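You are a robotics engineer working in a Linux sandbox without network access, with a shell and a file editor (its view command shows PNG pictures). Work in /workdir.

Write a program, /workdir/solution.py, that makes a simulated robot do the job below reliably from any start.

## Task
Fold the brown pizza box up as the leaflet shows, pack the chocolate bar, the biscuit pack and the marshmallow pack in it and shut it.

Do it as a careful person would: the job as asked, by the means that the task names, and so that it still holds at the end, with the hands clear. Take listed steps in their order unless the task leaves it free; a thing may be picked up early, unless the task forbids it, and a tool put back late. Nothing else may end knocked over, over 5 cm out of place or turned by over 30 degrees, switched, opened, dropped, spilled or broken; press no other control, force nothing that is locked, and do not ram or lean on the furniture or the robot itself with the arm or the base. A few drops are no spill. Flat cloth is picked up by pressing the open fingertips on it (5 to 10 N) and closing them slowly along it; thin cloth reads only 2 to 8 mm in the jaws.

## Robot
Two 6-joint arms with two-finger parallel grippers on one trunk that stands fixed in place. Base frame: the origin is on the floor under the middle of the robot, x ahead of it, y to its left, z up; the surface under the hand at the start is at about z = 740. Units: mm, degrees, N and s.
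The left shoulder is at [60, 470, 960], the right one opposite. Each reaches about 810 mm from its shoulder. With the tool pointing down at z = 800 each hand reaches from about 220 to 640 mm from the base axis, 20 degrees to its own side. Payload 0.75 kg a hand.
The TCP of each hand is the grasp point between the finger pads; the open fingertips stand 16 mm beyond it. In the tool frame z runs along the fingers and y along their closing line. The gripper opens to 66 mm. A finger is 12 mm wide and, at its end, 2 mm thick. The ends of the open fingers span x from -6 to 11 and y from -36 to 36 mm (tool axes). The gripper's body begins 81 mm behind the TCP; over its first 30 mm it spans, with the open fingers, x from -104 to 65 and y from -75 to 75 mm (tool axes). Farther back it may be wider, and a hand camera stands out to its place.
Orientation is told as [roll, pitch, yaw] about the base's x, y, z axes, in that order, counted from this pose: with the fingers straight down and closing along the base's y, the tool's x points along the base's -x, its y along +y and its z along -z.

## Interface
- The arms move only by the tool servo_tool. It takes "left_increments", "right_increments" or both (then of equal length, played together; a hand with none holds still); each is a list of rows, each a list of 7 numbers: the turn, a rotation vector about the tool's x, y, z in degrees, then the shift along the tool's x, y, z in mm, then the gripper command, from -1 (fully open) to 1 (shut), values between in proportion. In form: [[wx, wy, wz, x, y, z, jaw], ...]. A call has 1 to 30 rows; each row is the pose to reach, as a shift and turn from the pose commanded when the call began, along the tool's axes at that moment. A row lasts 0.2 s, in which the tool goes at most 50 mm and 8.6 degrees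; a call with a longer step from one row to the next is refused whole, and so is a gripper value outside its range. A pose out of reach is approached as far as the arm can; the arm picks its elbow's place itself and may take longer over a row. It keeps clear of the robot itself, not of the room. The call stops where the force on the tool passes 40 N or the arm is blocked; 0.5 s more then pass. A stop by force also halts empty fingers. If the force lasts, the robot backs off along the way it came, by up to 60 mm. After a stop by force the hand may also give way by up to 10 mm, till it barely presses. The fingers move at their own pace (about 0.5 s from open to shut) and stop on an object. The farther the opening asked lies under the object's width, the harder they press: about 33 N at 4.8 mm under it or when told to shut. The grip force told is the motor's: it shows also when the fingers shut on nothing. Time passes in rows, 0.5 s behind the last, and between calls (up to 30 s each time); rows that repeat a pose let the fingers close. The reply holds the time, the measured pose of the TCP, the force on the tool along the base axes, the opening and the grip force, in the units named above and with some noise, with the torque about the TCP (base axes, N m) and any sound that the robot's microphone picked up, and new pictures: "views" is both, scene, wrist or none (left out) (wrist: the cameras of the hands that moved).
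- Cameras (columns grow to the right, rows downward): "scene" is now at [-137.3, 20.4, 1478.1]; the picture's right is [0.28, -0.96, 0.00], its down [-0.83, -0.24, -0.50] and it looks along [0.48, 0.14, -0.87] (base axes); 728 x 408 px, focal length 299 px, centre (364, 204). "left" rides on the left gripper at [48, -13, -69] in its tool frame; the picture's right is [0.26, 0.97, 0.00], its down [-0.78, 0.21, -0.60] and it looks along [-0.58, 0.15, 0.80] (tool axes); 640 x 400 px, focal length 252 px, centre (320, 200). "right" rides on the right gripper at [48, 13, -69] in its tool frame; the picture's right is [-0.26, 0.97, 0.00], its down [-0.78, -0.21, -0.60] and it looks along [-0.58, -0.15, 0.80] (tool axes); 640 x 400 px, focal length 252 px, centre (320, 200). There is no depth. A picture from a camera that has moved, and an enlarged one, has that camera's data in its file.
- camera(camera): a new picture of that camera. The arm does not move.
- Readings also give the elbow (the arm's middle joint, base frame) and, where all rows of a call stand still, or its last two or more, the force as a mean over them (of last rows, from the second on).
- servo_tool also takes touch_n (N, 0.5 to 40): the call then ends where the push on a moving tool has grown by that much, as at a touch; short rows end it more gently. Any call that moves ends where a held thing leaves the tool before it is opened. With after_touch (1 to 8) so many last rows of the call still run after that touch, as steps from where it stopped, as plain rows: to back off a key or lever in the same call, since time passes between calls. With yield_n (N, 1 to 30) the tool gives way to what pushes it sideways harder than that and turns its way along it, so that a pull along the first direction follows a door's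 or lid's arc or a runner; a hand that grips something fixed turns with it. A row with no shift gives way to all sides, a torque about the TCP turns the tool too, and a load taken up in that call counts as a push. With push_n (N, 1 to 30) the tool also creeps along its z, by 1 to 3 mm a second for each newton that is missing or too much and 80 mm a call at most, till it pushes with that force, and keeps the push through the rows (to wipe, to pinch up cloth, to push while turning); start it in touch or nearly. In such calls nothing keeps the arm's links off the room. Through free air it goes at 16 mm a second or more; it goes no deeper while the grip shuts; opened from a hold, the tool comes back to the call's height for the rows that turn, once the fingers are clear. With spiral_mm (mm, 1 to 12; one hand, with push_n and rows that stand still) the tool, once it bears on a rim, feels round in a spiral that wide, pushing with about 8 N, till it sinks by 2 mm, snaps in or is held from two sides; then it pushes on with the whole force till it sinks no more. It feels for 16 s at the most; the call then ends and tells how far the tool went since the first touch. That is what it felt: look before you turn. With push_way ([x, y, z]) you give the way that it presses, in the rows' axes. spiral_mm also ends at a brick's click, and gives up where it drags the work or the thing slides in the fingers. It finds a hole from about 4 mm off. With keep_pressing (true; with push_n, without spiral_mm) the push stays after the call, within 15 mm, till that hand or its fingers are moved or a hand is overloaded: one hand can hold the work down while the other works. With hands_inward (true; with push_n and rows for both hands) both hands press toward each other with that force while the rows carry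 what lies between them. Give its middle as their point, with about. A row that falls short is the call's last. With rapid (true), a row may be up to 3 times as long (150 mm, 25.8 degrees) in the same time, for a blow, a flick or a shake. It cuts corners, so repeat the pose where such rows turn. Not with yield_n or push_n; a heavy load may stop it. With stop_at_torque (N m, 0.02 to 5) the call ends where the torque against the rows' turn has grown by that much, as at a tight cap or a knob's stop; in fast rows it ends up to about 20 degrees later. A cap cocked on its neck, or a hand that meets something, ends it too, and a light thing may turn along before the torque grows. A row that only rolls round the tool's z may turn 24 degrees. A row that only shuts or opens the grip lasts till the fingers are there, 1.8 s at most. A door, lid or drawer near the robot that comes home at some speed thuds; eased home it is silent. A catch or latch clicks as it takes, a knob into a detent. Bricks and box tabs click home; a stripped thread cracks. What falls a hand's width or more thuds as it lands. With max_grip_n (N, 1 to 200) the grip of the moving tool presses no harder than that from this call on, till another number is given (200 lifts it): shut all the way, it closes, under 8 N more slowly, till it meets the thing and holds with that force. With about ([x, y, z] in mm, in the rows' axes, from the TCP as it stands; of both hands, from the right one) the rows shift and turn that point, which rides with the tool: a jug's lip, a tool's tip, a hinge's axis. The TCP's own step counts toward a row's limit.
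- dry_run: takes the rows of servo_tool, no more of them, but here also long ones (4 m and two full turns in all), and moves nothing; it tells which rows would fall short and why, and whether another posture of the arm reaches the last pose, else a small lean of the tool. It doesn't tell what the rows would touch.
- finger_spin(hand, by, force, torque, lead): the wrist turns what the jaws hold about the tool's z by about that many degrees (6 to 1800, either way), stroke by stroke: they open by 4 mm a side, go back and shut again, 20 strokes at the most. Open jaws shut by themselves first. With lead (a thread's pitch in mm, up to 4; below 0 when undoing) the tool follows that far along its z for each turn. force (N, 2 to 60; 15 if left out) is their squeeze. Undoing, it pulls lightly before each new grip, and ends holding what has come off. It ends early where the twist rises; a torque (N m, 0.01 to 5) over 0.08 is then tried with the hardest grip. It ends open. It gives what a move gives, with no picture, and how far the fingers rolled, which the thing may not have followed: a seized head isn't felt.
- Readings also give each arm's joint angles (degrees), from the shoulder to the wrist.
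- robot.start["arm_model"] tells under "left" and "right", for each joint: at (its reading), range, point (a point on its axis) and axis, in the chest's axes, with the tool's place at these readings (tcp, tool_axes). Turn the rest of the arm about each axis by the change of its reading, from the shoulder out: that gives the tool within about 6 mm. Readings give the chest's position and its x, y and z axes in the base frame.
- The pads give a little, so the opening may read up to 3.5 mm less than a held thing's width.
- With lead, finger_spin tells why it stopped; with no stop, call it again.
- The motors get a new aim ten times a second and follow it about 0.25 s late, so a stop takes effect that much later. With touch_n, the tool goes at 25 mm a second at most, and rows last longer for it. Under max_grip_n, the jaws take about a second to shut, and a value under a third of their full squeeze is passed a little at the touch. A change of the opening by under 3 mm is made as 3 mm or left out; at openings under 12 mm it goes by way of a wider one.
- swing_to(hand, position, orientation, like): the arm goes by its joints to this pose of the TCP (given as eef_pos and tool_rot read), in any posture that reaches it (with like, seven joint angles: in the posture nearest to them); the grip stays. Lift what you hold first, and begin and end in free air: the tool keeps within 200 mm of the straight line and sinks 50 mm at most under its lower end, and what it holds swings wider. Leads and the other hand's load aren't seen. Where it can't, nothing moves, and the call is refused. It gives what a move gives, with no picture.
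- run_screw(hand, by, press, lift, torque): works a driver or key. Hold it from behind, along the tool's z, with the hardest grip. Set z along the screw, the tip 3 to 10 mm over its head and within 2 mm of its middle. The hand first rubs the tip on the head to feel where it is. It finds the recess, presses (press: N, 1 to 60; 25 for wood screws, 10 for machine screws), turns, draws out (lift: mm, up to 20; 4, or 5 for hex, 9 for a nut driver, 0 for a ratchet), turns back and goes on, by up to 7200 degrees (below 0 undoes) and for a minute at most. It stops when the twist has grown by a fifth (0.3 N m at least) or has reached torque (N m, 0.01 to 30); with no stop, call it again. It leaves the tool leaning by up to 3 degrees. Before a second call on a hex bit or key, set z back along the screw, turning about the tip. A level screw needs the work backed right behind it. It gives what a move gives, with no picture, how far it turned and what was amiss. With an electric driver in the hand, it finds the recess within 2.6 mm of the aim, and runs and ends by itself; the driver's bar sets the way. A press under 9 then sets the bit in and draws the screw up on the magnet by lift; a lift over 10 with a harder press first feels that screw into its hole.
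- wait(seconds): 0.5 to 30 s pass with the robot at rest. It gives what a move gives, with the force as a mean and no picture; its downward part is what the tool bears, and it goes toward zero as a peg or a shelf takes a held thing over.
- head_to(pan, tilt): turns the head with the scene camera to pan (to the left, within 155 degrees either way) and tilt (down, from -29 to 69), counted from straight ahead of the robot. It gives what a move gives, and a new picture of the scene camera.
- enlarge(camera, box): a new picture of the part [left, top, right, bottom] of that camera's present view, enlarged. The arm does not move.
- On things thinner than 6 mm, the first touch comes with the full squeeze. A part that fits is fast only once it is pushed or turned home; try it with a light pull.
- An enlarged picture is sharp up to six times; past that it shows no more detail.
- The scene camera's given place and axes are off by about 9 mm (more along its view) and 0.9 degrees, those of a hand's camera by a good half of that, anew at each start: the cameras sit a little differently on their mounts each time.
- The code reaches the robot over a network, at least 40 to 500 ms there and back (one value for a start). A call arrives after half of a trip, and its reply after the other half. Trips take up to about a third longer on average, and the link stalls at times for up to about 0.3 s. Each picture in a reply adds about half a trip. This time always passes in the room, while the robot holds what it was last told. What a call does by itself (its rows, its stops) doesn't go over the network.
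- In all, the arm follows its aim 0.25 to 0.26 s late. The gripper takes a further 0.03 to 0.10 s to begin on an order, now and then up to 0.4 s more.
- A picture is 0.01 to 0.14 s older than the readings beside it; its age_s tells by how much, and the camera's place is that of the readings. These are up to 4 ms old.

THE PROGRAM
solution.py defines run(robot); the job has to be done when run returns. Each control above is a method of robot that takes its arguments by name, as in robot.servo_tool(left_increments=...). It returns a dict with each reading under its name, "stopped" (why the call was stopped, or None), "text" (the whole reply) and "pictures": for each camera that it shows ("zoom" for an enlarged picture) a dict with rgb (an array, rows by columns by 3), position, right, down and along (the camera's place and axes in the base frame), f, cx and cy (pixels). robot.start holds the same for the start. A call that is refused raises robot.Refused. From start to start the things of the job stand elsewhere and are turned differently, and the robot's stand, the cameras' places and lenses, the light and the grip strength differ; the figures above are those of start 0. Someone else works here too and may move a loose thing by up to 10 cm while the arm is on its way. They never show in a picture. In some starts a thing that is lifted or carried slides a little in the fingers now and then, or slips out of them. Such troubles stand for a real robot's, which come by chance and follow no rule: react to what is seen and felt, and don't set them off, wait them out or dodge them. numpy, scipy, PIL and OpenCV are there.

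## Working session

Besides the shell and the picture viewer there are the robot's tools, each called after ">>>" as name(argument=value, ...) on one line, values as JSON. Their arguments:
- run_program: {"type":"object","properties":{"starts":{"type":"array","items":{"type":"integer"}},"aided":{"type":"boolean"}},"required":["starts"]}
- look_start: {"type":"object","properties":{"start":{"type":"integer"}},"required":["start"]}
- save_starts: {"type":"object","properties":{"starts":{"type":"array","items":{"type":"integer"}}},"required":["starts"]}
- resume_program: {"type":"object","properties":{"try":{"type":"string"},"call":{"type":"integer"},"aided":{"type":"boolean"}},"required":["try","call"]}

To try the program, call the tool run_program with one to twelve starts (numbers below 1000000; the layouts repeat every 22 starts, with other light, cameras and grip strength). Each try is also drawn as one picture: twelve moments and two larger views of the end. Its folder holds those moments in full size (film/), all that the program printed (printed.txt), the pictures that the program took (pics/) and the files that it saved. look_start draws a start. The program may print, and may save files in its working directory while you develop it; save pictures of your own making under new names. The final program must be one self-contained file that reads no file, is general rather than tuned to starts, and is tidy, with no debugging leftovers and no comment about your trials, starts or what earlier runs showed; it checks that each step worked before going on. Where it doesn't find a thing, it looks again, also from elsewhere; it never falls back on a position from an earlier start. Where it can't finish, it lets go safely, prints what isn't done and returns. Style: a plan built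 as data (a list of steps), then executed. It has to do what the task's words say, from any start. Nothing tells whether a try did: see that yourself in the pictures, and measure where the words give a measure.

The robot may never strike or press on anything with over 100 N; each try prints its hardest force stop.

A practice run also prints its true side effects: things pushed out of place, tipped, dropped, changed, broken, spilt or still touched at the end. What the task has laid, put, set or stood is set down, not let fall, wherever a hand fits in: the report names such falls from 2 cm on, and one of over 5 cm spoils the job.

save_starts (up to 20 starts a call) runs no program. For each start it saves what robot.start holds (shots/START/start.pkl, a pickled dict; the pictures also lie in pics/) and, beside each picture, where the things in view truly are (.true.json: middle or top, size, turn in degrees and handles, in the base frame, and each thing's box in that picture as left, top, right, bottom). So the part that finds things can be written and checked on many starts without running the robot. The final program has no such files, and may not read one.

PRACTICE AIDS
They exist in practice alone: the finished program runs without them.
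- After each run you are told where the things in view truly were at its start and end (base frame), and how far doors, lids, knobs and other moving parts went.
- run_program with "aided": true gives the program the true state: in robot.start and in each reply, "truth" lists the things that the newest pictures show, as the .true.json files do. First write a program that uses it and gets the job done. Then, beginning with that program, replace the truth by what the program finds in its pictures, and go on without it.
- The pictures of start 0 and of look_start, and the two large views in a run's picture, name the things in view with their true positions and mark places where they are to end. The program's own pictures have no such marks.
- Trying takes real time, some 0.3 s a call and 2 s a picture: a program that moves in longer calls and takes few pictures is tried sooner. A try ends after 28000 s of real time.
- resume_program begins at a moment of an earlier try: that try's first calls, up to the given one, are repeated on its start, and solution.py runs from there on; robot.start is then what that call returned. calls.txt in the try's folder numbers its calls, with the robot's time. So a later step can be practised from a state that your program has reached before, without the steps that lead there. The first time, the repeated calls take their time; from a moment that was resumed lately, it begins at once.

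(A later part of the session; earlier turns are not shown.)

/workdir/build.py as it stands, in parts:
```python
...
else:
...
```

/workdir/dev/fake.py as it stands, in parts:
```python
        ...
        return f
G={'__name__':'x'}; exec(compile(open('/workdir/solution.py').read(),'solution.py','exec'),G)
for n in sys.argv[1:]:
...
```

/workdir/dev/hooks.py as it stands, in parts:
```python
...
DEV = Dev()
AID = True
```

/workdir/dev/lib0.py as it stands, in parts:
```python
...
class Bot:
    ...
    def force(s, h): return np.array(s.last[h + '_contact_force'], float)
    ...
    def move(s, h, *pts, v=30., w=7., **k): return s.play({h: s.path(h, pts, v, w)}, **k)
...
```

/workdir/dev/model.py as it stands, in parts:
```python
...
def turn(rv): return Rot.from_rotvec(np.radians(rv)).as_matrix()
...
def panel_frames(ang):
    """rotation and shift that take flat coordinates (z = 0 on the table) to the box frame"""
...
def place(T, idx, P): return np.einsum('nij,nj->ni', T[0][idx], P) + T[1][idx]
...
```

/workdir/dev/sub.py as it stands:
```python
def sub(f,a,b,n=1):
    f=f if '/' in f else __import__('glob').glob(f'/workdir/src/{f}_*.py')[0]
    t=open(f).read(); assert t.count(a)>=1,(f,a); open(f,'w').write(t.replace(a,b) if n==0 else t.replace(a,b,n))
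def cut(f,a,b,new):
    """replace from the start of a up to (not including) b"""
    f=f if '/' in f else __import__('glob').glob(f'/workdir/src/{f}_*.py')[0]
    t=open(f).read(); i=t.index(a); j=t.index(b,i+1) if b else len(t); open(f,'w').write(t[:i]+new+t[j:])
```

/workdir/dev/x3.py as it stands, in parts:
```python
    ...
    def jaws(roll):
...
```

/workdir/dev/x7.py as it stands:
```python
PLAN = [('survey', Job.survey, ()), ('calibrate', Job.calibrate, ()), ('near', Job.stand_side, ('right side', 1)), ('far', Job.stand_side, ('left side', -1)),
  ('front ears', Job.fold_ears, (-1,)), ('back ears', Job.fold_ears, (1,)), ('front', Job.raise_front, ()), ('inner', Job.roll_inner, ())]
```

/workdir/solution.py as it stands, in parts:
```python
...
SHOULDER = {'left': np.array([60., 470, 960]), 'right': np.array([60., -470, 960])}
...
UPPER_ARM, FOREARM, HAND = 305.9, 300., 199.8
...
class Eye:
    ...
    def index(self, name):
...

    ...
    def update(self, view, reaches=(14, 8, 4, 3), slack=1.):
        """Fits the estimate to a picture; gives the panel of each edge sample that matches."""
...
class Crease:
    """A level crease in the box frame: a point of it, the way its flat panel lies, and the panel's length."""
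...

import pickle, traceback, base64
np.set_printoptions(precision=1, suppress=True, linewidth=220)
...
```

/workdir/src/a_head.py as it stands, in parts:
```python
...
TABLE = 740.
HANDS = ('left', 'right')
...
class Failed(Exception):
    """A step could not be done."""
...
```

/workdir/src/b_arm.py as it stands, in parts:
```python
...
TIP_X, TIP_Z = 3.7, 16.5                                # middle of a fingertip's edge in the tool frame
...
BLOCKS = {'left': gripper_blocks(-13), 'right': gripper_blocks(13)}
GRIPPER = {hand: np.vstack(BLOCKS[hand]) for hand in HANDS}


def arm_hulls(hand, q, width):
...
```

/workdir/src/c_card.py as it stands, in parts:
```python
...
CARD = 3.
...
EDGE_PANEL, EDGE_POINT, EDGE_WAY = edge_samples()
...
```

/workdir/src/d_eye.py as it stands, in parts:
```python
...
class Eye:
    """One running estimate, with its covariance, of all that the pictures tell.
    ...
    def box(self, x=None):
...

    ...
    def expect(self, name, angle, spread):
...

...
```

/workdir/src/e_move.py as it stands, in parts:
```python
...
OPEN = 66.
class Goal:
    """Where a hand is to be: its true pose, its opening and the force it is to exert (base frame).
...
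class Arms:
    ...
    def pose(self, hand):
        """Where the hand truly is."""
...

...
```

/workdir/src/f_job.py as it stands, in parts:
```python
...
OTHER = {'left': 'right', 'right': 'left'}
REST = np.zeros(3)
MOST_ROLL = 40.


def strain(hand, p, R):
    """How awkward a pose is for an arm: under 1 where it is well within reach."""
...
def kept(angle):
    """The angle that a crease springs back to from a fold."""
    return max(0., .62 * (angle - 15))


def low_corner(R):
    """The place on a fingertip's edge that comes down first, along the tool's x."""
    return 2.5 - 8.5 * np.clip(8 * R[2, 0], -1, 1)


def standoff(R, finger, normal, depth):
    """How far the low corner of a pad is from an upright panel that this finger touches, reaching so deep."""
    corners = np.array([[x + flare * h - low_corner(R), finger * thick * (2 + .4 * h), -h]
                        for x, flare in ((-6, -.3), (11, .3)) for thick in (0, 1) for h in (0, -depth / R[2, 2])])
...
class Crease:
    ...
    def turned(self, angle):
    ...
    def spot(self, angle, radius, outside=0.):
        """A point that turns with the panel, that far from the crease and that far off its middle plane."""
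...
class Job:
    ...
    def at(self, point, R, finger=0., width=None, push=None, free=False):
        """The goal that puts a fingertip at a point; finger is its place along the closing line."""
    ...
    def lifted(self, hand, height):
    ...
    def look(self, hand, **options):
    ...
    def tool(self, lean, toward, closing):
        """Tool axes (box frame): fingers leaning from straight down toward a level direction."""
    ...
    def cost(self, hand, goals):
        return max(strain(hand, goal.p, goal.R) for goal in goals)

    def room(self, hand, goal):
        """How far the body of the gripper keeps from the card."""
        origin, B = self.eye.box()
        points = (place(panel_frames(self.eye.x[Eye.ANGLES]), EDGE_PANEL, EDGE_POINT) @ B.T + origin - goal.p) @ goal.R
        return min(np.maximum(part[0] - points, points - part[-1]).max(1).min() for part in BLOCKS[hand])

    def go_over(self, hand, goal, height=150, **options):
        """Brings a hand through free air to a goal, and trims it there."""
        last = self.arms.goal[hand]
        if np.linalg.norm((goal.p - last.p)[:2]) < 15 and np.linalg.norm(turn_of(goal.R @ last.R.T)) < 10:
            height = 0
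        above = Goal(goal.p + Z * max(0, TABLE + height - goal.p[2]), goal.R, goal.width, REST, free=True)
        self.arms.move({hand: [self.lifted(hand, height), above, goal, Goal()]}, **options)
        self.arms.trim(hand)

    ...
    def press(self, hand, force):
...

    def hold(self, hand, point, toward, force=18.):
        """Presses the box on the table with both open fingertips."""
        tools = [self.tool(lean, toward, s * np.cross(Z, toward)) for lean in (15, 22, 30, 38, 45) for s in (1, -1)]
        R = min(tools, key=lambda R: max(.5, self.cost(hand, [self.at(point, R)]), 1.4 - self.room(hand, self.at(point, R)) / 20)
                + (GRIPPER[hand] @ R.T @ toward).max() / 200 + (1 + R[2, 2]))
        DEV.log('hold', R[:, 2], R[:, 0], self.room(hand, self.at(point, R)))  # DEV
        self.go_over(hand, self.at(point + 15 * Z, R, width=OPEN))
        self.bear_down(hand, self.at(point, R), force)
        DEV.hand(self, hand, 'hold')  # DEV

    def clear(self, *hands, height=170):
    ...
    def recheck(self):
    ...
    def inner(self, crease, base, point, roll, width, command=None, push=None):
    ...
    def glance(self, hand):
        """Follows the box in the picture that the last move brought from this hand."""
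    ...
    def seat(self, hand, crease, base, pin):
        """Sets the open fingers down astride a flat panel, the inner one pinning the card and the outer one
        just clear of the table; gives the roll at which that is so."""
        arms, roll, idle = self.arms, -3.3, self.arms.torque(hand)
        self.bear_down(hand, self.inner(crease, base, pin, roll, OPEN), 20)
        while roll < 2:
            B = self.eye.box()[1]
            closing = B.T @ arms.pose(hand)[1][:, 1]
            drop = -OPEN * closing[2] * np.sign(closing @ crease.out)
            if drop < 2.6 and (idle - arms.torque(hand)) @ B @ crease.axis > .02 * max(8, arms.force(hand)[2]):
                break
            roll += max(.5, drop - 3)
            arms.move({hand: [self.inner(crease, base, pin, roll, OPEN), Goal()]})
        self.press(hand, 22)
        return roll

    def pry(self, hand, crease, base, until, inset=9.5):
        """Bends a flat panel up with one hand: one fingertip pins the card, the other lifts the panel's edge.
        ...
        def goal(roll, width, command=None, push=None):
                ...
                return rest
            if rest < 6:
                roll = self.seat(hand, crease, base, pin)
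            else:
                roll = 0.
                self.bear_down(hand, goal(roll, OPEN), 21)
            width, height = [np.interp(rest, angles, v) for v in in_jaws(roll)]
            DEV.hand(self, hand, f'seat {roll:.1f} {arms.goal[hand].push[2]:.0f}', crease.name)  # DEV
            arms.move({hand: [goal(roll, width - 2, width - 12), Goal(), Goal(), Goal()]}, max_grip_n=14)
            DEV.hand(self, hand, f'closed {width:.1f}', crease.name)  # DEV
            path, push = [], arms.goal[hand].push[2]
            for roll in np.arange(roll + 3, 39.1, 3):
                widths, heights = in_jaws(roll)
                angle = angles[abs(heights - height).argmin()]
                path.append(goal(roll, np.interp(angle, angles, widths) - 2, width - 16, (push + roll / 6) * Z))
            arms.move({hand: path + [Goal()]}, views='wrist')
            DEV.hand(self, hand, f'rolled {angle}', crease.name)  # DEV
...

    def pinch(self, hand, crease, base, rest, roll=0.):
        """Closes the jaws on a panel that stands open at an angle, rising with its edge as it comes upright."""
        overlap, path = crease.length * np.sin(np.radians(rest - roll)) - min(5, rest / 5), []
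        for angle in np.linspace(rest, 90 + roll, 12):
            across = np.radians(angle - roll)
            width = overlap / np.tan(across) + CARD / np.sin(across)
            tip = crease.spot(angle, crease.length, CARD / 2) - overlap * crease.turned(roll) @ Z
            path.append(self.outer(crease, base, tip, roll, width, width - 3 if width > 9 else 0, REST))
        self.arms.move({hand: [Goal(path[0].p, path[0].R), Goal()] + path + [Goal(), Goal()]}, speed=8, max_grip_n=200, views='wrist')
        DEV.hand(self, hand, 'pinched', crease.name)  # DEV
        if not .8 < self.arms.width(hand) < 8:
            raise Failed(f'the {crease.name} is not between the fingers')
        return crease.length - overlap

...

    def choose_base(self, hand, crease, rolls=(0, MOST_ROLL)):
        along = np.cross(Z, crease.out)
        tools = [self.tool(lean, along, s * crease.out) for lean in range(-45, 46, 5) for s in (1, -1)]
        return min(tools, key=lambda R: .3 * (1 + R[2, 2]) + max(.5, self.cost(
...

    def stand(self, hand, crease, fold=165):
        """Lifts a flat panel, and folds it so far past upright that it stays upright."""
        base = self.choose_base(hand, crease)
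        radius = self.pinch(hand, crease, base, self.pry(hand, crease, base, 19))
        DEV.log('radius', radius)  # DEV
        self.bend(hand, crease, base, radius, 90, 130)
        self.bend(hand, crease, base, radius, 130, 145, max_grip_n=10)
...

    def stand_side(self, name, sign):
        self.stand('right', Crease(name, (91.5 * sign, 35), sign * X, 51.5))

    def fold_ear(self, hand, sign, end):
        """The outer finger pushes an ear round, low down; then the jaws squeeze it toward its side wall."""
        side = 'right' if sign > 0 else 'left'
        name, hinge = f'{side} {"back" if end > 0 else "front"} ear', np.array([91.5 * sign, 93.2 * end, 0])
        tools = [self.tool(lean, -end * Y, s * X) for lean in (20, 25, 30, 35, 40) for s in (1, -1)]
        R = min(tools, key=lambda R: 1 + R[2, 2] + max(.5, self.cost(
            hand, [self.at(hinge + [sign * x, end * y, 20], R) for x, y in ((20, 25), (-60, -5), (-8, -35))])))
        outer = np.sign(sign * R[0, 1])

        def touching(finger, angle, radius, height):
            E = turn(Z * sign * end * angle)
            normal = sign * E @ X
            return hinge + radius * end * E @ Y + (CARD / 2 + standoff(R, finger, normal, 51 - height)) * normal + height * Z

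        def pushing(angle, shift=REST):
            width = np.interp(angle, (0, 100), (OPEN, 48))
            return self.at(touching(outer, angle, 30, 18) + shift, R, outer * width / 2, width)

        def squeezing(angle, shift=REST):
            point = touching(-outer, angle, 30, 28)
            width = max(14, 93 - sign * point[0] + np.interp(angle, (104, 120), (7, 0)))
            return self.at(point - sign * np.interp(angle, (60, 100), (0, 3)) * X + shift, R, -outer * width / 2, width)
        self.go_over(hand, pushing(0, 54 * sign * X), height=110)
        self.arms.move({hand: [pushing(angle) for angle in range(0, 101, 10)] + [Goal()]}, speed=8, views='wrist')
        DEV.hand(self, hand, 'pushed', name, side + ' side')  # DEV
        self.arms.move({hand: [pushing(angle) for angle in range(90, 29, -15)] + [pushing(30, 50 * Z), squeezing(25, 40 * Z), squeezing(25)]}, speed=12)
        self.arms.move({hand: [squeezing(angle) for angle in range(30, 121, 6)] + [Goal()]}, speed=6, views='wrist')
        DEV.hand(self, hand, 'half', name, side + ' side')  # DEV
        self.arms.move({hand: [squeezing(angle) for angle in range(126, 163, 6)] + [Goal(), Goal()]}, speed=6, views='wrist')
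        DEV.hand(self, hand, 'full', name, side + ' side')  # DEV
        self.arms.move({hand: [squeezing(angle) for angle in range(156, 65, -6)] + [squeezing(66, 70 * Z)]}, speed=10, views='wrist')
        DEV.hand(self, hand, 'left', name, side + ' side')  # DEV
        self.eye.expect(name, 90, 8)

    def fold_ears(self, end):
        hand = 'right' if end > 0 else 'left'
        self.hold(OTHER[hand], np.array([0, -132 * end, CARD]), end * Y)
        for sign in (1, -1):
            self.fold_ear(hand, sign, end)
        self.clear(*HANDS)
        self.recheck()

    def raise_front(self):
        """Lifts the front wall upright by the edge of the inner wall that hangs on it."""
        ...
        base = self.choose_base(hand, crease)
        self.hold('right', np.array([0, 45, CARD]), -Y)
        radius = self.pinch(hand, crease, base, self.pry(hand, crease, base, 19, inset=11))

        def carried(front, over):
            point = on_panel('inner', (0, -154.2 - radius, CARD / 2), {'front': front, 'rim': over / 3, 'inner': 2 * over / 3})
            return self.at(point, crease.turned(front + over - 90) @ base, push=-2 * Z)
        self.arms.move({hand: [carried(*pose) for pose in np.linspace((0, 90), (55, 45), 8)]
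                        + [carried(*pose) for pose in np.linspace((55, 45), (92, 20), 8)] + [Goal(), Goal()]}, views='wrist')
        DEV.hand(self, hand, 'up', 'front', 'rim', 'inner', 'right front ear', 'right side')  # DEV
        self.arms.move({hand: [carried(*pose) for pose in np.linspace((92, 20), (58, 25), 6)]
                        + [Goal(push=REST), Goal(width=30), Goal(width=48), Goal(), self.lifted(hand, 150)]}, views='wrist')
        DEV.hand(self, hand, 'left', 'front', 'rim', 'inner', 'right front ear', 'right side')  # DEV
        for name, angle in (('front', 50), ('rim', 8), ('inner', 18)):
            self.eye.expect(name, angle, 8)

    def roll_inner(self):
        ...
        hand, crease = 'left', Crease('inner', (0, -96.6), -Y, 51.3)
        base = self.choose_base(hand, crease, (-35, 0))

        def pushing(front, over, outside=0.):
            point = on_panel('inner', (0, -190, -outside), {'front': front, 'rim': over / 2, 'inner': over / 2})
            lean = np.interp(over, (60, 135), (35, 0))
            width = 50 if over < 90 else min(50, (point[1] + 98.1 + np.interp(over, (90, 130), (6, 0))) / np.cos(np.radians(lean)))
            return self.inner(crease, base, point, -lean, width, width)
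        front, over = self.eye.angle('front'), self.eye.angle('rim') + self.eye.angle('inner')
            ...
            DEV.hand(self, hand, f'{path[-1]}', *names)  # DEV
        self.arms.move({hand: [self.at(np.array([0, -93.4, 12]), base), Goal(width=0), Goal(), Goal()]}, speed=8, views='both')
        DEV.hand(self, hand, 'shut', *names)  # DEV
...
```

```bash
cd /workdir
./L 045 120 | grep -e seat -e closed -e rolled | head -30; ./L 042 120 | grep -e seat -e closed -e rolled | head -24; ls runs/038*; cat dev/x5.py
```

```text
18 seat -1.1 -43 r [83 39 1] [149 41 0] F [-1 0 24] w 66.0 g 0.1 rs 0.0
19 closed 61.0 r [85 39 1] [144 41 0] F [-1 -1 24] w 59.5 g 11.3 rs 0.1
20 rolled 45.0 r [86 39 1] [121 39 27] F [2 2 23] w 43.6 g 0.0 rs 0.5
27 seat -1.6 -44 r [83 37 1] [149 39 -2] F [-3 -4 22] w 66.0 g 0.0 rs 0.5
28 closed 61.1 r [84 38 1] [143 40 -1] F [-2 -3 21] w 59.5 g 11.3 rs 0.8
29 rolled 46.0 r [86 38 2] [130 40 34] F [9 8 30] w 54.2 g 10.8 rs 44.4
33 seat 0.0 -37 r [84 37 1] [150 38 1] F [-1 -3 19] w 66.0 g 0.0 rs 18.7
34 closed 58.8 r [87 39 1] [135 40 1] F [-3 -3 18] w 47.2 g 1.6 rs 18.7
35 rolled 64.0 r [88 39 2] [123 40 30] F [6 6 21] w 45.4 g 10.8 rs 57.3
53 seat -2.3 -35 r [-146 36 -1] [-80 37 1] F [-8 -5 21] w 65.7 g 0.0 ls 0.5
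54 closed 61.1 r [-141 38 -1] [-81 38 1] F [-6 -4 20] w 60.8 g 12.6 ls 0.3
55 rolled 46.0 r [-115 41 28] [-79 41 2] F [3 1 21] w 43.8 g 0.1 ls 0.1
62 seat -1.8 -33 r [-145 38 -1] [-79 37 1] F [-7 -5 19] w 65.3 g 0.0 ls 0.1
63 closed 61.1 r [-141 39 -1] [-78 39 1] F [-4 -4 21] w 62.4 g 12.7 ls 0.4
64 rolled 45.0 r [-116 41 29] [-79 41 3] F [4 2 19] w 45.6 g 0.0 ls 3.5
71 seat -1.8 -34 r [-145 37 -1] [-79 37 1] F [-10 -7 22] w 65.5 g 0.1 ls 3.5
72 closed 61.0 r [-142 39 -1] [-79 38 1] F [-5 -3 22] w 62.7 g 12.4 ls 3.9
73 rolled 49.0 r [-116 43 28] [-82 43 3] F [1 1 17] w 42.2 g 0.0 ls 11.8
76 seat 0.0 -30 r [-146 38 1] [-81 38 1] F [-6 -4 20] w 65.5 g 0.0 ls 11.8
77 closed 60.2 r [-136 39 1] [-80 38 1] F [0 0 19] w 55.6 g 12.6 ls 11.9
78 rolled 57.0 r [-118 42 32] [-81 42 3] F [0 1 15] w 47.5 g 12.6 ls 50.5
138 seat -2.3 -37 l [2 -145 2] [2 -211 -1] F [-2 1 20] w 65.9 g 0.1 inner 0.0
139 closed 59.2 l [2 -146 2] [3 -207 0] F [0 0 26] w 60.1 g 11.8 inner 0.0
140 rolled 47.0 l [3 -148 3] [5 -190 33] F [6 -10 26] w 52.1 g 12.9 inner 28.1
143 seat 0.0 -30 l [0 -146 2] [2 -212 1] F [-1 1 19] w 65.7 g 0.0 inner 9.2
144 closed 58.7 l [3 -147 2] [4 -201 1] F [0 -1 17] w 53.7 g 11.6 inner 9.6
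145 rolled 56.0 l [4 -149 3] [5 -188 34] F [8 -12 22] w 49.9 g 12.2 inner 46.3
14 seat r [83.3 31.7 1.7] [149.1 32.8 -2.4] F [-2 -3 13] T [-7 58 13] w 66.0 g 0.2 rs 0.0
15 closed 61.1 r [84.7 32.7 1.6] [143.4 33.9 -2. ] F [-1 0 15] T [2 63 12] w 58.8 g 9.0 rs 0.1
16 rolled 57.4 49.0 r [86.2 33.1 2.4] [128.7 33.9 35.1] F [6 5 23] T [12 36 18] w 53.7 g 8.0 rs 46.7
20 seat r [83.8 30.8 1.8] [149.8 31.4 1.8] F [0 -2 12] T [-4 55 8] w 66.0 g 0.1 rs 20.1
21 closed 58.8 r [87.1 31.8 1.8] [138.6 32.5 1.7] F [0 -1 13] T [-4 42 9] w 51.5 g 0.2 rs 20.1
22 rolled 54.1 61.0 r [87.3 32.1 2.2] [127. 32.9 30.2] F [6 5 21] T [8 43 14] w 48.5 g 7.4 rs 38.6
42 seat r [-147.3 29.8 -0.1] [-81.8 30. 2.3] F [-5 -4 19] T [27 -56 14] w 65.5 g 0.0 ls 1.3
43 closed 61.1 r [-143.1 30.3 0.3] [-82.1 30. 2.5] F [-10 -6 17] T [10 -56 5] w 61.0 g 8.8 ls 1.5
44 rolled 57.9 45.0 r [-120. 32.7 33.1] [-79.4 32.9 3.6] F [4 2 21] T [29 -42 -9] w 50.2 g 0.1 ls 0.0
54 seat r [-145.6 30.6 0.5] [-79.9 30.6 2.5] F [-6 -3 15] T [24 -58 7] w 65.7 g 0.7 ls 0.0
55 closed 61.1 r [-142.8 30.7 0.8] [-79.7 30.7 2.6] F [-6 -3 14] T [16 -54 5] w 63.1 g 9.4 ls 0.4
56 rolled 57.9 45.0 r [-118.6 32.2 33.4] [-79.4 32.4 3.7] F [2 1 15] T [33 -35 -14] w 49.1 g 0.1 ls 0.3
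66 seat r [-147.4 29.7 0.4] [-81.8 29.9 2.4] F [-3 -2 16] T [19 -49 3] w 65.7 g 0.2 ls 0.3
67 closed 61.1 r [-142.6 29.9 0.7] [-81.2 29.9 2.3] F [1 0 15] T [-4 -21 1] w 61.4 g 9.0 ls 1.0
68 rolled 57.9 45.0 r [-120. 32.3 34. ] [-79.6 32.6 3.5] F [4 3 22] T [30 -46 1] w 50.6 g 0.0 ls 1.2
76 seat r [-146.5 30.4 0.1] [-80.9 30.6 2.4] F [-6 -5 15] T [27 -43 16] w 65.7 g 0.0 ls 1.2
77 closed 61.1 r [-142.4 31.3 0.3] [-81.2 31.2 2.4] F [-2 -1 14] T [18 -38 5] w 61.2 g 9.5 ls 1.4
78 rolled 57.9 45.0 r [-122.3 32.9 33.3] [-82.4 32.7 3.7] F [0 -1 15] T [23 -21 -11] w 49.7 g 0.1 ls 12.9
89 seat r [-147.7 30.8 0.2] [-82.6 30.5 2.3] F [0 0 15] T [1 -39 0] w 65.1 g 0.0 ls 12.9
90 closed 61.1 r [-140.6 30.9 0.1] [-82.4 30.6 2.1] F [-2 -2 17] T [16 -38 5] w 58.2 g 9.2 ls 12.8
91 rolled 57.9 45.0 r [-122.1 34.1 34.1] [-81. 33.8 3.6] F [2 1 21] T [33 -62 -14] w 51.2 g 3.8 ls 52.8
95 seat r [-147.5 32.6 2.1] [-82.2 32.2 2.4] F [-9 -5 16] T [12 -59 8] w 65.3 g 0.1 ls 23.4
96 closed 59.3 r [-134.9 32.2 1.8] [-83.3 32. 2.4] F [1 1 17] T [4 -35 0] w 51.6 g 0.0 ls 23.4
97 rolled 54.4 62.0 r [-119.2 33.7 33. ] [-81.8 33.1 3.7] F [0 -2 15] T [5 -40 -5] w 47.6 g 4.0 ls 56.5
calls.txt
ck02.pkl
film.png
fit011_right.jpg
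fit022_right.jpg
fit033_right.jpg
fit043_right.jpg
fit053_right.jpg
fit063_right.jpg
fit073_right.jpg
fit083_right.jpg
fit093_right.jpg
fit103_right.jpg
fit112_right.jpg
log.txt
printed.txt
solution.py
def over(self):
    arms = self.arms; name = 'right side'
    self.clear('right'); self.recheck(); DEV.state(self)
    self.hold('left', np.array([-25., -55, CARD]), Y, 28)
    R = turn(Y * 4) @ self.tool(30, -Y, X)
    def goal(a, r=40., push=None):
        d = np.array([np.cos(np.radians(a)), 0, np.sin(np.radians(a))]); n = np.array([d[2], 0, -d[0]])
        return self.at(np.array([91.5, 36, 1.5]) + r * d + 3 * n, R, 0, 0, push)
    self.go_over('right', goal(52, 52))
    for a in (70, 85, 100, 115, 130, 145, 160, 175):
        d = np.array([np.cos(np.radians(a)), 0, np.sin(np.radians(a))]); n = np.array([d[2], 0, -d[0]])
        F = max(2, min(25, abs(arms.force('right') @ self.eye.box()[1] @ n))) if a > 70 else 3
        try: arms.move({'right': [goal(a - 7, push=-F * n), goal(a), Goal(), Goal(), Goal()]}, speed=4, views='wrist')
        except Failed: break
        DEV.hand(self, 'right', a, name); DEV.hand(self, 'left')
    arms.move({'right': [goal(b, push=REST) for b in range(a - 10, 50, -10)] + [Goal()]}, speed=6, views='wrist')
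    DEV.hand(self, 'right', 'rest', name)
    self.clear('right', 'left'); self.recheck()
PLAN = [('survey', Job.survey, ()), ('calibrate', Job.calibrate, ()), ('near', lambda s: 0, ()), ('over', over, ())]
```

```bash
cd /workdir && cat dev/body.py && python3 - <<'E'
import sys; sys.path.insert(0,'dev')
from sub import *
sub('f','''    return max(0., .62 * (angle - 15))''','''    return max(0., .62 * (angle - 15))


def apart(points, hand, goal):
    """How far some points keep from the body of a gripper."""
    points = (points - goal.p) @ goal.R
    return min(np.maximum(part[0] - points, points - part[-1]).max(1).min() for part in BLOCKS[hand])


def body(hand, goal):
    return SKIN[hand] @ goal.R.T + goal.p''')
sub('b','''GRIPPER = {hand: np.vstack(BLOCKS[hand]) for hand in HANDS}
''','''GRIPPER = {hand: np.vstack(BLOCKS[hand]) for hand in HANDS}
SKIN = {hand: np.vstack([(part[:, None] + part).reshape(-1, 3) / 2 for part in BLOCKS[hand]]) for hand in HANDS}
''')
cut('f','    def room(','    def go_over(','''    def room(self, hand, goal):
        """How far the body of the gripper keeps from the card and from the other gripper."""
        (origin, B), other = self.eye.box(), self.arms.goal[OTHER[hand]]
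        card = place(panel_frames(self.eye.x[Eye.ANGLES]), EDGE_PANEL, EDGE_POINT) @ B.T + origin
        return min(apart(card, hand, goal), apart(body(OTHER[hand], other), hand, goal) - 15,
                   apart(body(hand, goal), OTHER[hand], other) - 15)

''')
sub('f','''        return max(strain(hand, goal.p, goal.R) for goal in goals)
''','''        """Under 1 if all these goals are within reach and clear of everything."""
        return max(max(strain(hand, goal.p, goal.R), 1.5 - self.room(hand, goal) / 16, .5) for goal in goals)
''')
sub('f','''max(.5, self.cost(hand, [self.at(point, R)]), 1.4 - self.room(hand, self.at(point, R)) / 20)
                + (GRIPPER[hand] @ R.T @ toward).max() / 200 + (1 + R[2, 2]))''','''self.cost(hand, [self.at(point, R)])
                + (GRIPPER[hand] @ R.T @ toward).max() / 100 + (1 + R[2, 2]))''')
sub('f','def hold(self, hand, point, toward, force=18.)','def hold(self, hand, point, toward, force=23.)')
sub('f','''            arms.move({hand: [goal(roll, width - 2, width - 12), Goal(), Goal(), Goal()]}, max_grip_n=14)''','''            arms.move({hand: [goal(roll, width - 2, width - 12), Goal(), Goal(), Goal()]}, max_grip_n=18 if rest < 6 else 14)''')
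sub('f','self.press(hand, 22)\n        return roll','self.press(hand, 24)\n        return roll')
cut('f','    def pinch(','    def choose_base(','''    def pinch(self, hand, crease, base, rest):
        """Closes the jaws on a panel that stands open at an angle, rising with its edge as it comes upright."""
        first, path = crease.length * np.sin(np.radians(rest)) - min(5, rest / 5), []
        for angle in np.linspace(rest, 90, 12):
            overlap = np.interp(angle, (55, 88), (first, GRASP))
            width = overlap / np.tan(np.radians(angle)) + CARD / np.sin(np.radians(angle))
            tip = crease.spot(angle, crease.length, CARD / 2) - overlap * Z
            path.append(self.outer(crease, base, tip, 0, width, width - 3 if width > 9 else 0, REST))
        self.arms.move({hand: [Goal(path[0].p, path[0].R), Goal()] + path + [Goal(), Goal()]}, speed=8, max_grip_n=200, views='wrist')
        DEV.hand(self, hand, 'pinched', crease.name)  # DEV
        if not .8 < self.arms.width(hand) < 9:
            raise Failed(f'the {crease.name} is not between the fingers')

    def bend(self, hand, crease, base, start, end, **options):
        """Turns a pinched panel about its crease; far over, the tool stops rolling and the panel tilts in the jaws."""
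        path = []
        for angle in np.linspace(start, end, int(abs(end - start) / 5) + 2):
            roll = min(angle - 90, MOST_ROLL)
            tilt = np.radians(angle - 90 - roll)
            width = GRASP * np.sin(tilt) + CARD * np.cos(tilt)
            push = np.interp(angle, (90, 130, 160), (5, 8, 19) if end > start else (3, 4, 8))
            path.append(self.outer(crease, base, crease.spot(angle, crease.length - GRASP, CARD / 2), roll, width, push=-push * Z))
        self.arms.move({hand: path + [Goal(), Goal()]}, **options)
        if AID: DEV.look(self, hand)  # DEV
        DEV.hand(self, hand, f'bent {end}', crease.name)  # DEV

    def press_fold(self, hand, crease, base, fold):
        """Presses a panel that lies far over until the height of the outer fingertip shows that angle, and holds it."""
        arms, finger = self.arms, np.sign(base[:, 1] @ crease.out)
        for _ in range(6):
            (p, R), B = arms.pose(hand), self.eye.box()[1]
            tip = p + R @ [low_corner(B.T @ R), finger * arms.width(hand) / 2, TIP_Z]
            excess = tip[2] - TABLE - crease.spot(fold, crease.length - GRASP, CARD / 2)[2]
            if AID: DEV.look(self, hand)  # DEV
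            DEV.hand(self, hand, f'excess {excess:.1f}', crease.name)  # DEV
            if excess < .7 or arms.force(hand)[2] > 30:
                break
            arms.move({hand: [Goal(push=arms.goal[hand].push - min(5, 1.5 * excess + 1) * Z), Goal(), Goal()]})
        arms.move({hand: [Goal()] * 27})

''')
cut('f','    def choose_base(','    def stand_side(','''    def choose_base(self, hand, crease, poses):
        """The lean of the tool along a crease that is best for some poses: (point, roll about the crease)."""
        along = np.cross(Z, crease.out)
        tools = [self.tool(lean, along, s * crease.out) for lean in range(-45, 46, 5) for s in (1, -1)]
        return min(tools, key=lambda R: .3 * (1 + R[2, 2]) + self.cost(
            hand, [self.at(point, crease.turned(roll) @ R) for point, roll in poses]))

    def stand(self, hand, crease, fold):
        """Lifts a flat panel, and folds it so far past upright that it stays upright."""
        base = self.choose_base(hand, crease, [(crease.spot(0, 25), 0), (crease.spot(38, 25), 38), (crease.spot(fold, 35), MOST_ROLL)])
        self.pinch(hand, crease, base, self.pry(hand, crease, base, 19))
        self.overfold(hand, crease, base, fold)

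    def overfold(self, hand, crease, base, fold):
        self.bend(hand, crease, base, 90, 130)
        self.bend(hand, crease, base, 130, fold, max_grip_n=9)
        self.press_fold(hand, crease, base, fold)
        if AID: DEV.look(self, hand)  # DEV
        DEV.hand(self, hand, 'held', crease.name, 'right front ear', 'left front ear')  # DEV
        self.bend(hand, crease, base, fold, 125)
        self.bend(hand, crease, base, 125, 90, max_grip_n=200)
        self.arms.move({hand: [Goal(push=REST), Goal(width=30), Goal(width=OPEN), Goal(), self.lifted(hand, 110)]})
        self.eye.expect(crease.name, 90, 4)
        self.clear(hand)
        self.recheck()

''')
sub('f',"sign * X, 51.5))","sign * X, 51.5), 157)")
sub('f','MOST_ROLL = 40.\n','MOST_ROLL = 40.                                         # how far a pinching tool rolls from upright\nGRASP = 11.                                             # how deep a panel is pinched\n')
cut('f','    def fold_ear(','    def raise_front(','''    def fold_ear(self, hand, sign, end):
        """The outer finger pushes an ear round, low down; then the jaws squeeze it toward its side wall."""
        side = 'right' if sign > 0 else 'left'
        name, hinge = f'{side} {"back" if end > 0 else "front"} ear', np.array([91.5 * sign, 93.2 * end, 0])
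        tools = [self.tool(lean, -end * Y, s * X) for lean in (15, 20, 25, 30, 35, 40) for s in (1, -1)]
        R = min(tools, key=lambda R: 1 + R[2, 2] + self.cost(
            hand, [self.at(hinge + [sign * x, end * y, z], R) for x, y, z in ((20, 35, 18), (-60, -5, 18), (-8, -35, 28))]))
        outer = np.sign(sign * R[0, 1])

        def touching(finger, angle, radius, height):
            E = turn(Z * sign * end * angle)
            normal = sign * E @ X
            return hinge + radius * end * E @ Y + (CARD / 2 + standoff(R, finger, normal, 51 - height)) * normal + height * Z

        def pushing(angle, shift=REST):
            width = np.interp(angle, (0, 100), (OPEN, 48))
            return self.at(touching(outer, angle, 36, 18) + shift, R, outer * width / 2, width)

        def squeezing(angle, shift=REST):
            point = touching(-outer, angle, 40, 30)
            width = min(OPEN, 93 - sign * point[0] + np.interp(angle, (124, 142), (12, 0)))
            return self.at(point + shift, R, -outer * width / 2, max(14, width))
        self.go_over(hand, pushing(0, 54 * sign * X + 55 * Z), height=110, views='wrist')
        self.glance(hand)
        self.arms.move({hand: [pushing(0, 54 * sign * X)]})
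        self.arms.move({hand: [pushing(angle) for angle in range(0, 101, 10)] + [Goal()]}, speed=8)
        if AID: DEV.look(self, hand)  # DEV
        DEV.hand(self, hand, 'pushed', name, side + ' side')  # DEV
        self.arms.move({hand: [pushing(angle) for angle in range(90, 29, -15)] + [pushing(30, 50 * Z), squeezing(20, 40 * Z), squeezing(20)]}, speed=12)
        self.arms.move({hand: [squeezing(angle) for angle in range(28, 125, 8)] + [Goal()]}, speed=7)
        if AID: DEV.look(self, hand)  # DEV
        DEV.hand(self, hand, 'half', name, side + ' side')  # DEV
        self.arms.move({hand: [squeezing(angle) for angle in range(130, 155, 6)] + [Goal()] * 10}, speed=6)
        if AID: DEV.look(self, hand)  # DEV
        DEV.hand(self, hand, 'full', name, side + ' side')  # DEV
        self.arms.move({hand: [squeezing(angle) for angle in range(146, 65, -8)] + [squeezing(66, 70 * Z)]}, speed=10)
        if AID: DEV.look(self, hand)  # DEV
        DEV.hand(self, hand, 'left', name, side + ' side')  # DEV
        self.eye.expect(name, 87, 6)

    def fold_ears(self, end):
        hand = 'right' if end > 0 else 'left'
        self.hold(OTHER[hand], np.array([0, -50 * end, CARD]), end * Y)
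        for sign in (1, -1):
            self.fold_ear(hand, sign, end)
        self.clear(*HANDS)
        self.recheck()

''')
sub('f','''        base = self.choose_base(hand, crease)
        self.hold('right', np.array([0, 45, CARD]), -Y)
        radius = self.pinch(hand, crease, base, self.pry(hand, crease, base, 19, inset=11))
''','''        self.hold('right', np.array([0, 45, CARD]), -Y)
        base = self.choose_base(hand, crease, [(crease.spot(0, 25), 0), (crease.spot(38, 25), 38), (np.array([0, -85, 90]), 22)])
        self.pinch(hand, crease, base, self.pry(hand, crease, base, 19, inset=11))
        radius = crease.length - GRASP
''')
sub('f',"{'front': front, 'rim': over / 3, 'inner': 2 * over / 3}","{'front': front, 'inner': over}")
sub('f','''        self.arms.move({hand: [carried(*pose) for pose in np.linspace((0, 90), (55, 45), 8)]
                        + [carried(*pose) for pose in np.linspace((55, 45), (92, 20), 8)] + [Goal(), Goal()]}, views='wrist')''','''        self.arms.move({hand: [carried(*pose) for pose in np.linspace((0, 90), (55, 50), 8)]
                        + [carried(*pose) for pose in np.linspace((55, 50), (92, 30), 8)] + [Goal()] * 14}, views='wrist')''')
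sub('f','np.linspace((92, 20), (58, 25), 6)','np.linspace((92, 30), (60, 32), 6)')
sub('f',"(('front', 50), ('rim', 8), ('inner', 18))","(('front', 50), ('rim', 0), ('inner', 32))")
sub('f',"base = self.choose_base(hand, crease, (-35, 0))","base = self.choose_base(hand, crease, [(np.array([0, -130, 80]), -35), (np.array([0, -75, 50]), -20), (np.array([0, -93, 12]), 0)])")
sub('f','''{'front': front, 'rim': over / 2, 'inner': over / 2})''','''{'front': front, 'rim': rim, 'inner': over - rim})''')
sub('f','''        def pushing(front, over, outside=0.):
''','''        def pushing(front, over, outside=0.):
            rim = np.interp(over, (60, 180), (0, 90))
''')
sub('f','''return self.inner(crease, base, point, -lean, width, width)''','''return self.inner(crease, base, point, -lean, width, width, -np.interp(over, (60, 120, 150, 175), (0, 12, 10, 3)) * Z)''')
sub('f',"self.at(np.array([0, -93.4, 12]), base)","self.at(np.array([0, -93.4, 12]), base, push=REST)")
E
grep -n "max(.5" src/f_job.py; python3 build.py dev/x7.py && python3 dev/fake2.py all
```

```text
import numpy as np
from scipy.spatial import cKDTree
def _box(lo,hi,s=12):
    g=[np.linspace(a,b,max(2,int((b-a)/s)+1)) for a,b in zip(lo,hi)]
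    P=np.stack(np.meshgrid(*g),-1).reshape(-1,3)
    return P[((P==lo)|(P==hi)).any(1)]
def body(h,w):
    sg=-1 if h=='left' else 1
    P=[_box([-32,-75,-115],[28,75,-81]),_box([-30,-28,-225],[32,28,-115]),_box([-108,-24,-150],[-60,24,-98]),_box([-62,-12,-150],[-30,12,-125]),_box([30,sg*13-10,-90],[66,sg*13+10,-62])]
    F=[]
    for s in (-1,1):
        for d in np.arange(0,98,6.):
            t=min(2+d*.36,25); x0=-4-min(d*.33,22); x1=8+min(d*.42,27)
            for x in np.linspace(x0,x1,2+int(d/20)):
                for y in (0,t): F.append([x,s*(w/2+y),16-d])
    return np.vstack(P),np.array(F)
def cloud(h,p,R,w):
    a,f=body(h,w); return a@R.T+p, f@R.T+p
def clearance(A,Bc):
    return cKDTree(np.vstack(A)).query(np.vstack(Bc))[0].min()
214:            roll += max(.5, drop - 3)
start 0 calls 166 pics 68 s 291 3r:plate 4r:plate 5r:plate 6r:plate 10r:plate 29r:plate 93l:far614,sh 94l:far612,sh 95l:far604,sh 109r:plate 110r:plate 111r:plate 113r:plate 114r:plate 19
start 1 calls 167 pics 68 s 302 9r:plate 10r:plate 11r:plate 12r:plate 13r:plate 14r:plate 15r:plate 16r:plate 17r:plate 24r:plate 25r:plate 28r:plate 29r:plate 82l:plate 20
start 2 calls 164 pics 68 s 289 93l:sh 154l:hands9 154r:hands9 155l:hands9 155r:hands9 5
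start 3 calls 166 pics 68 s 296 45r:sh 46r:sh 47r:sh 48r:sh 49r:sh 50r:sh 58r:roll 59r:roll 62r:roll 63r:roll 64r:sh 65r:roll 72r:roll 74r:roll 18
start 4 calls 166 pics 68 s 298 156l:far613,sh,hands13 156r:hands13 157l:far613,sh,hands13 157r:hands13 4
start 5 calls 168 pics 68 s 292 3r:plate 4r:plate 5r:plate 6r:plate 10r:plate 11r:plate 12r:plate 29r:plate 93l:far617,sh 94l:far615,sh 95l:sh 97l:far601 100l:far601,sh 104l:far601 20
start 6 calls 164 pics 68 s 289 5r:plate 6r:plate 107r:plate 108r:plate 109r:plate 111r:plate 112r:plate 154l:hands9 154r:hands9 155l:hands9 155r:hands9 11
start 7 calls 166 pics 68 s 297 153l:sh 154l:sh 156l:far646,sh 157l:far623,sh 165l:far602 5
start 8 calls 171 pics 68 s 294 3r:plate 4r:plate 5r:plate 6r:plate 7r:plate 8r:pitch,plate 9r:plate 11r:plate 12r:plate 30r:plate 94l:far672,sh,STEP 95l:far673,sh 96l:far612,sh 98l:far611,sh 55
start 9 calls 164 pics 68 s 289 108r:plate 154l:hands9 154r:hands9 155l:hands9 155r:hands9 5
start 10 calls 164 pics 68 s 287 4l:plate 5l:plate 81l:plate 82l:plate 83l:plate 85l:plate 86l:plate 90l:plate 147l:far601,sh 148l:far601,sh 151l:far603,sh 152l:far603,sh 154l:far671,sh 155l:far644,sh 14
start 11 calls 164 pics 68 s 288 92l:far619,sh 93l:far618,sh 94l:far603,sh 96l:far602,sh 97l:sh 99l:far606,sh 101l:sh 103l:far600 154l:hands9 154r:hands9 155l:hands9 155r:hands9 12
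start 12 calls 165 pics 68 s 293 81l:plate 82l:plate 83l:plate 85l:plate 86l:plate 155l:far616,sh,hands13 155r:hands13 156l:far616,sh,hands13 156r:hands13 9
start 13 calls 168 pics 68 s 303 32r:sh 35r:sh 37r:sh 44r:far651,sh 45r:far663,sh 46r:far660,sh 47r:far659,sh 48r:far658,sh 49r:far656,sh 50r:far655,sh 51r:far654,sh 52r:far652,sh 53r:far651,sh 54r:far649,sh 39
start 14 calls 165 pics 68 s 292 155l:far624,sh,hands14 155r:hands14 156l:far624,sh,hands14 156r:hands14 4
start 15 calls 168 pics 68 s 302 44r:far614,sh 45r:far623,sh 46r:far620,sh 47r:far618,sh 48r:far617,sh 49r:far615,sh 50r:far613,sh 51r:far611,sh 52r:far610,sh 53r:far608,sh 54r:far606,sh 55r:far605,sh 56r:far603,sh 57r:sh 31
start 16 calls 165 pics 68 s 292 1r:far602 155l:far617,sh,hands13 155r:hands13 156l:far617,sh,hands13 156r:hands13 5
start 17 calls 165 pics 68 s 289 81l:plate 82l:plate 83l:plate 85l:plate 86l:plate 155l:far635,sh,hands14 155r:hands14 156l:far608,sh 156r:hands14 9
start 18 calls 164 pics 68 s 287 92l:far622,sh 93l:far622,sh 94l:far600,sh 96l:far604,sh 97l:sh 99l:far615,sh 101l:sh 103l:far603 108r:plate 154l:far628,sh,hands6 154r:hands6 155l:far608,sh,hands6 155r:hands6 13
start 19 calls 168 pics 68 s 301 5r:plate 6r:plate 92l:far688,sh,STEP 93l:far685,sh 94l:far623,sh 96l:far626,sh 97l:far651,sh 99l:far658,sh 101l:far653,sh 103l:far670 107r:plate 108r:plate 109r:plate 111r:plate 35
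start 20 calls 166 pics 68 s 290 92l:far657,sh,STEP 93l:far655,sh 94l:far617,sh 96l:far641,sh 97l:far623,sh 99l:far634,sh 101l:far624,sh 103l:far639 155l:hands9 155r:hands9 156l:hands9 156r:hands9 12
start 21 calls 165 pics 68 s 294 44r:far617,sh 45r:far626,sh 46r:far624,sh 47r:far622,sh 48r:far620,sh 49r:far619,sh 50r:far617,sh 51r:far615,sh 52r:far614,sh 53r:far612,sh 54r:far610,sh 55r:far609,sh 56r:far607,sh 57r:far604,sh 33
```

```bash
cd /workdir && python3 - <<'E'
import sys; sys.path.insert(0,'dev')
from sub import *
sub('f',"self.hold('right', np.array([0, 45, CARD]), -Y)","self.hold('right', np.array([0, 125, CARD]), -Y)")
E
python3 build.py dev/x7.py && python3 dev/fake2.py 14 && grep -A0 hold tmp/log.txt | cut -c1-100; python3 build.py dev/x7.py 029 1
```

```text
start 14 calls 165 pics 68 s 292 155l:far624,sh 156l:far624,sh 2
78 hold [ 0.  -0.5 -0.9] [ 0.  -0.9  0.5] 18.56395556269277
80 hold r [33 50  3] [-33  50   3] F [0 0 0] w 66.0 g 10
--
105 hold [ 0.   0.5 -0.9] [0.  0.9 0.5] 32.55241105801178
107 hold l [-33 -50   3] [ 33 -50   3] F [0 0 0] w 66.0 g 10
--
131 hold [ 0.  -0.6 -0.8] [ 0.  -0.8  0.6] 44.42057488772193
133 hold r [ 33 125   3] [-33 125   3] F [0 0 0] w 66.0 g 10
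resume 029_start14 call 9
```

```bash
cd /workdir && tail -12 tmp/log.txt | cut -c1-100; python3 - <<'E'
import numpy as np
t=open('/workdir/solution.py').read(); t=t[:t.index('import pickle, traceback')]
G={}; exec(t,G); globals().update(G)
class J(Job):
    def __init__(s): s.eye=Eye(); s.eye.x[Eye.BOX]=388,-53,184
j=J(); c=Crease('inner',(0,-96.6),-Y,51.3)
for lean in range(-45,46,15):
  for s in (1,-1):
    R=j.tool(lean,np.cross(Z,c.out),s*c.out)
    print(lean,s,[ (round(strain('left',g.p,g.R),1),int(np.linalg.norm(g.p-HAND*g.R[:,2]-SHOULDER['left']))) for g in [j.at(np.array(p,float),c.turned(r)@R) for p,r in (((0,-130,80),-35),((0,-75,50),-20),((0,-75,45),0),((0,-93,12),0))]])
E
```

```text
153 rest 26 l [   0 -143   15] [   0 -209   15] F [0 0 0] w 66.0 g 10 inner nan
154 pinched l [   0 -153   39] [   0 -155   39] F [0 0 0] w 2 g 10 inner nan
155 up l [  7 -92  89] [  7 -94  90] F [0 0 0] w 2 g 10 front nan rim nan inner nan rfe nan rs nan
156 left l [  0 -41 130] [  0 -89 132] F [0 0 0] w 48.0 g 10 front nan rim nan inner nan rfe nan rs 
156 ck6 box [388. -53. 184.] 0 front 50~8/nan inner 32~8/nan rs 90~4/nan rfe 87~6/nan rbe 87~6/nan l
156 == 7 inner
158 [90. 45.] l [  0 -72  85] [   0 -113   57] F [0 0 0] w 50.0 g 10 front nan rim nan inner nan rfe
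159 [90. 90.] l [  0 -58  60] [   0 -104   43] F [0 0 0] w 49.04498960220044 g 10 front nan rim nan 
160 [ 90. 130.] l [  0 -63  35] [  0 -98  33] F [0 0 0] w 35.07445017820106 g 10 front nan rim nan i
161 [ 90. 170.] l [  0 -82  18] [  0 -98  18] F [0 0 0] w 15.638207988924194 g 10 front nan rim nan 
162 shut l [  0 -92  12] [  0 -94  12] F [0 0 0] w 2 g 10 front nan rim nan inner nan rfe nan rs nan
165 ck7 box [388. -53. 184.] 0 front 90~3/nan rim 90~3/nan inner 90~3/nan rs 90~3/nan rfe 90~3/nan r
-45 1 [(np.float64(1.1), 353), (np.float64(0.7), 439), (np.float64(0.2), 491), (np.float64(0.3), 476)]
-45 -1 [(np.float64(0.7), 354), (np.float64(0.5), 439), (np.float64(0.4), 490), (np.float64(0.5), 476)]
-30 1 [(np.float64(1.2), 360), (np.float64(0.7), 447), (np.float64(0.2), 507), (np.float64(0.2), 490)]
-30 -1 [(np.float64(1.2), 358), (np.float64(0.7), 446), (np.float64(0.2), 505), (np.float64(0.2), 489)]
-15 1 [(np.float64(1.2), 383), (np.float64(0.6), 467), (np.float64(0.3), 531), (np.float64(0.3), 513)]
-15 -1 [(np.float64(1.2), 381), (np.float64(0.6), 465), (np.float64(0.3), 528), (np.float64(0.3), 511)]
0 1 [(np.float64(0.5), 414), (np.float64(0.1), 493), (np.float64(0.5), 555), (np.float64(0.4), 538)]
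0 -1 [(np.float64(1.2), 410), (np.float64(0.6), 490), (np.float64(0.5), 552), (np.float64(0.4), 535)]
15 1 [(np.float64(-0.2), 451), (np.float64(0.3), 524), (np.float64(0.9), 581), (np.float64(0.7), 565)]
15 -1 [(np.float64(1.2), 447), (np.float64(0.7), 521), (np.float64(0.9), 578), (np.float64(0.7), 562)]
30 1 [(np.float64(0.1), 498), (np.float64(0.7), 564), (np.float64(1.4), 612), (np.float64(1.2), 599)]
30 -1 [(np.float64(1.1), 494), (np.float64(0.8), 560), (np.float64(1.4), 610), (np.float64(1.2), 596)]
45 1 [(np.float64(0.6), 546), (np.float64(1.4), 605), (np.float64(1.9), 643), (np.float64(1.7), 632)]
45 -1 [(np.float64(1.1), 542), (np.float64(1.3), 601), (np.float64(1.9), 640), (np.float64(1.7), 629)]
```

```bash
cd /workdir && python3 - <<'E'
import sys; sys.path.insert(0,'dev')
from sub import *
sub('f',"crease.turned(front + over - 90) @ base","crease.turned(min(15, front + over - 90)) @ base")
sub('f',"(np.array([0, -85, 90]), 22)","(np.array([0, -80, 90]), 15)")
sub('f',"np.linspace((55, 50), (92, 30), 8)","np.linspace((55, 50), (92, 25), 8)")
sub('f',"np.linspace((92, 30), (60, 32), 6)","np.linspace((92, 25), (58, 32), 6)")
E
python3 build.py dev/x7.py && python3 dev/fake2.py 14; python3 build.py dev/x7.py 029 1
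```

```text
start 14 calls 165 pics 68 s 292  
resume 029_start14 call 9
```

>>> resume_program(try="029_start14", call=9, aided=true)

```text
start 14: the program ran to its end; ended at 54 s after 11 calls; force stops 1, the hardest at 44 N; side effects: treat box is still touched; picture: runs/048_start14/film.png
truly, at the start (base frame, mm): brown pizza box middle [388.0, -53.0, 741.0], turned -176.0 degrees; chocolate bar middle [351.0, 333.0, 748.0], turned -100.0 degrees; brown pizza box inside top [388.0, -54.0, 743.0], turned -176.0 degrees; biscuit pack middle [461.0, 275.0, 751.0], turned -115.0 degrees; marshmallow pack middle [577.0, 292.0, 751.0], turned 71.0 degrees; brown pizza box right side middle [271.0, -61.0, 741.0], turned to 0.0 degrees (shut 90.0, open 0.0); brown pizza box right back ear middle [280.0, -183.0, 741.0], turned to 0.0 degrees (shut 90.0, open 0.0); brown pizza box right front ear middle [262.0, 61.0, 741.0], turned to -0.0 degrees (shut 90.0, open 0.0); brown pizza box front wall middle [379.0, 69.0, 741.0], turned to -0.0 degrees (shut 90.0, open 0.0); brown pizza box back wall middle [397.0, -174.0, 741.0], turned to -0.0 degrees (shut 90.0, open 0.0); brown pizza box wall top middle [376.0, 98.0, 741.0], turned to -0.0 degrees (shut 90.0, open 0.0); brown pizza box inner wall middle [374.0, 127.0, 741.0], turned to 0.0 degrees (shut 90.0, open 0.0); brown pizza box left side middle [505.0, -44.0, 741.0], turned to 0.0 degrees (shut 90.0, open 0.0); brown pizza box right lid wing middle [299.0, -303.0, 741.0], turned to 0.0 degrees (shut 90.0, open 0.0); brown pizza box left back ear middle [514.0, -165.0, 741.0], turned to 0.0 degrees (shut 90.0, open 0.0); brown pizza box left front ear middle [495.0, 78.0, 741.0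], turned to -0.0 degrees (shut 90.0, open 0.0)
truly, at the end (base frame, mm): brown pizza box middle [387.0, -53.0, 741.0], turned -176.0 degrees; chocolate bar middle [351.0, 333.0, 748.0], turned -100.0 degrees; brown pizza box inside top [387.0, -55.0, 743.0], turned -176.0 degrees; biscuit pack middle [461.0, 275.0, 751.0], turned -115.0 degrees; marshmallow pack middle [577.0, 292.0, 751.0], turned 71.0 degrees; brown pizza box right side middle [270.0, -62.0, 746.0], turned to 9.9 degrees (shut 90.0, open 0.0); brown pizza box right back ear middle [280.0, -183.0, 746.0], turned to 0.0 degrees (shut 90.0, open 0.0); brown pizza box back wall middle [396.0, -175.0, 741.0], turned to 0.0 degrees (shut 90.0, open 0.0); brown pizza box right front ear middle [261.0, 60.0, 746.0], turned to 0.0 degrees (shut 90.0, open 0.0); brown pizza box front wall middle [378.0, 69.0, 742.0], turned to 0.0 degrees (shut 90.0, open 0.0); brown pizza box right lid wing middle [299.0, -303.0, 742.0], turned to 0.0 degrees (shut 90.0, open 0.0); brown pizza box wall top middle [375.0, 98.0, 742.0], turned to 0.0 degrees (shut 90.0, open 0.0); brown pizza box left side middle [504.0, -44.0, 742.0], turned to 0.0 degrees (shut 90.0, open 0.0); brown pizza box lid middle [405.0, -292.0, 741.0], turned to -0.0 degrees (shut 90.0, open 0.0); brown pizza box inner wall middle [373.0, 126.0, 742.0], turned to 0.0 degrees (shut 90.0, open 0.0); brown pizza box left front ear middle [494.0, 78.0, 742.0], turned to 0.0 degrees (shut 90.0, open 0.0)
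truly, parts that move: brown pizza box right side turns from 90 (shut) to 0 (open) degrees: 0 at the start, 0 to 9.9 on the way, 9.9 at the end; brown pizza box right back ear turns from 90 (shut) to 0 (open) degrees: 0 at the start, 0 to 0 on the way, 0 at the end; brown pizza box right front ear turns from 90 (shut) to 0 (open) degrees: -0 at the start, -0 to -0 on the way, 0 at the end; brown pizza box front wall turns from 90 (shut) to 0 (open) degrees: -0 at the start, -0 to -0 on the way, 0 at the end; brown pizza box back wall turns from 90 (shut) to 0 (open) degrees: -0 at the start, -0 to -0 on the way, 0 at the end; brown pizza box wall top turns from 90 (shut) to 0 (open) degrees: -0 at the start, -0 to -0 on the way, 0 at the end; brown pizza box inner wall turns from 90 (shut) to 0 (open) degrees: 0 at the start, 0 to 0 on the way, 0 at the end; brown pizza box left side turns from 90 (shut) to 0 (open) degrees: 0 at the start, 0 to 0 on the way, 0 at the end
EXC <run_path>.Failed: a move was stopped: stopped in row 11 (right hand): the force
```

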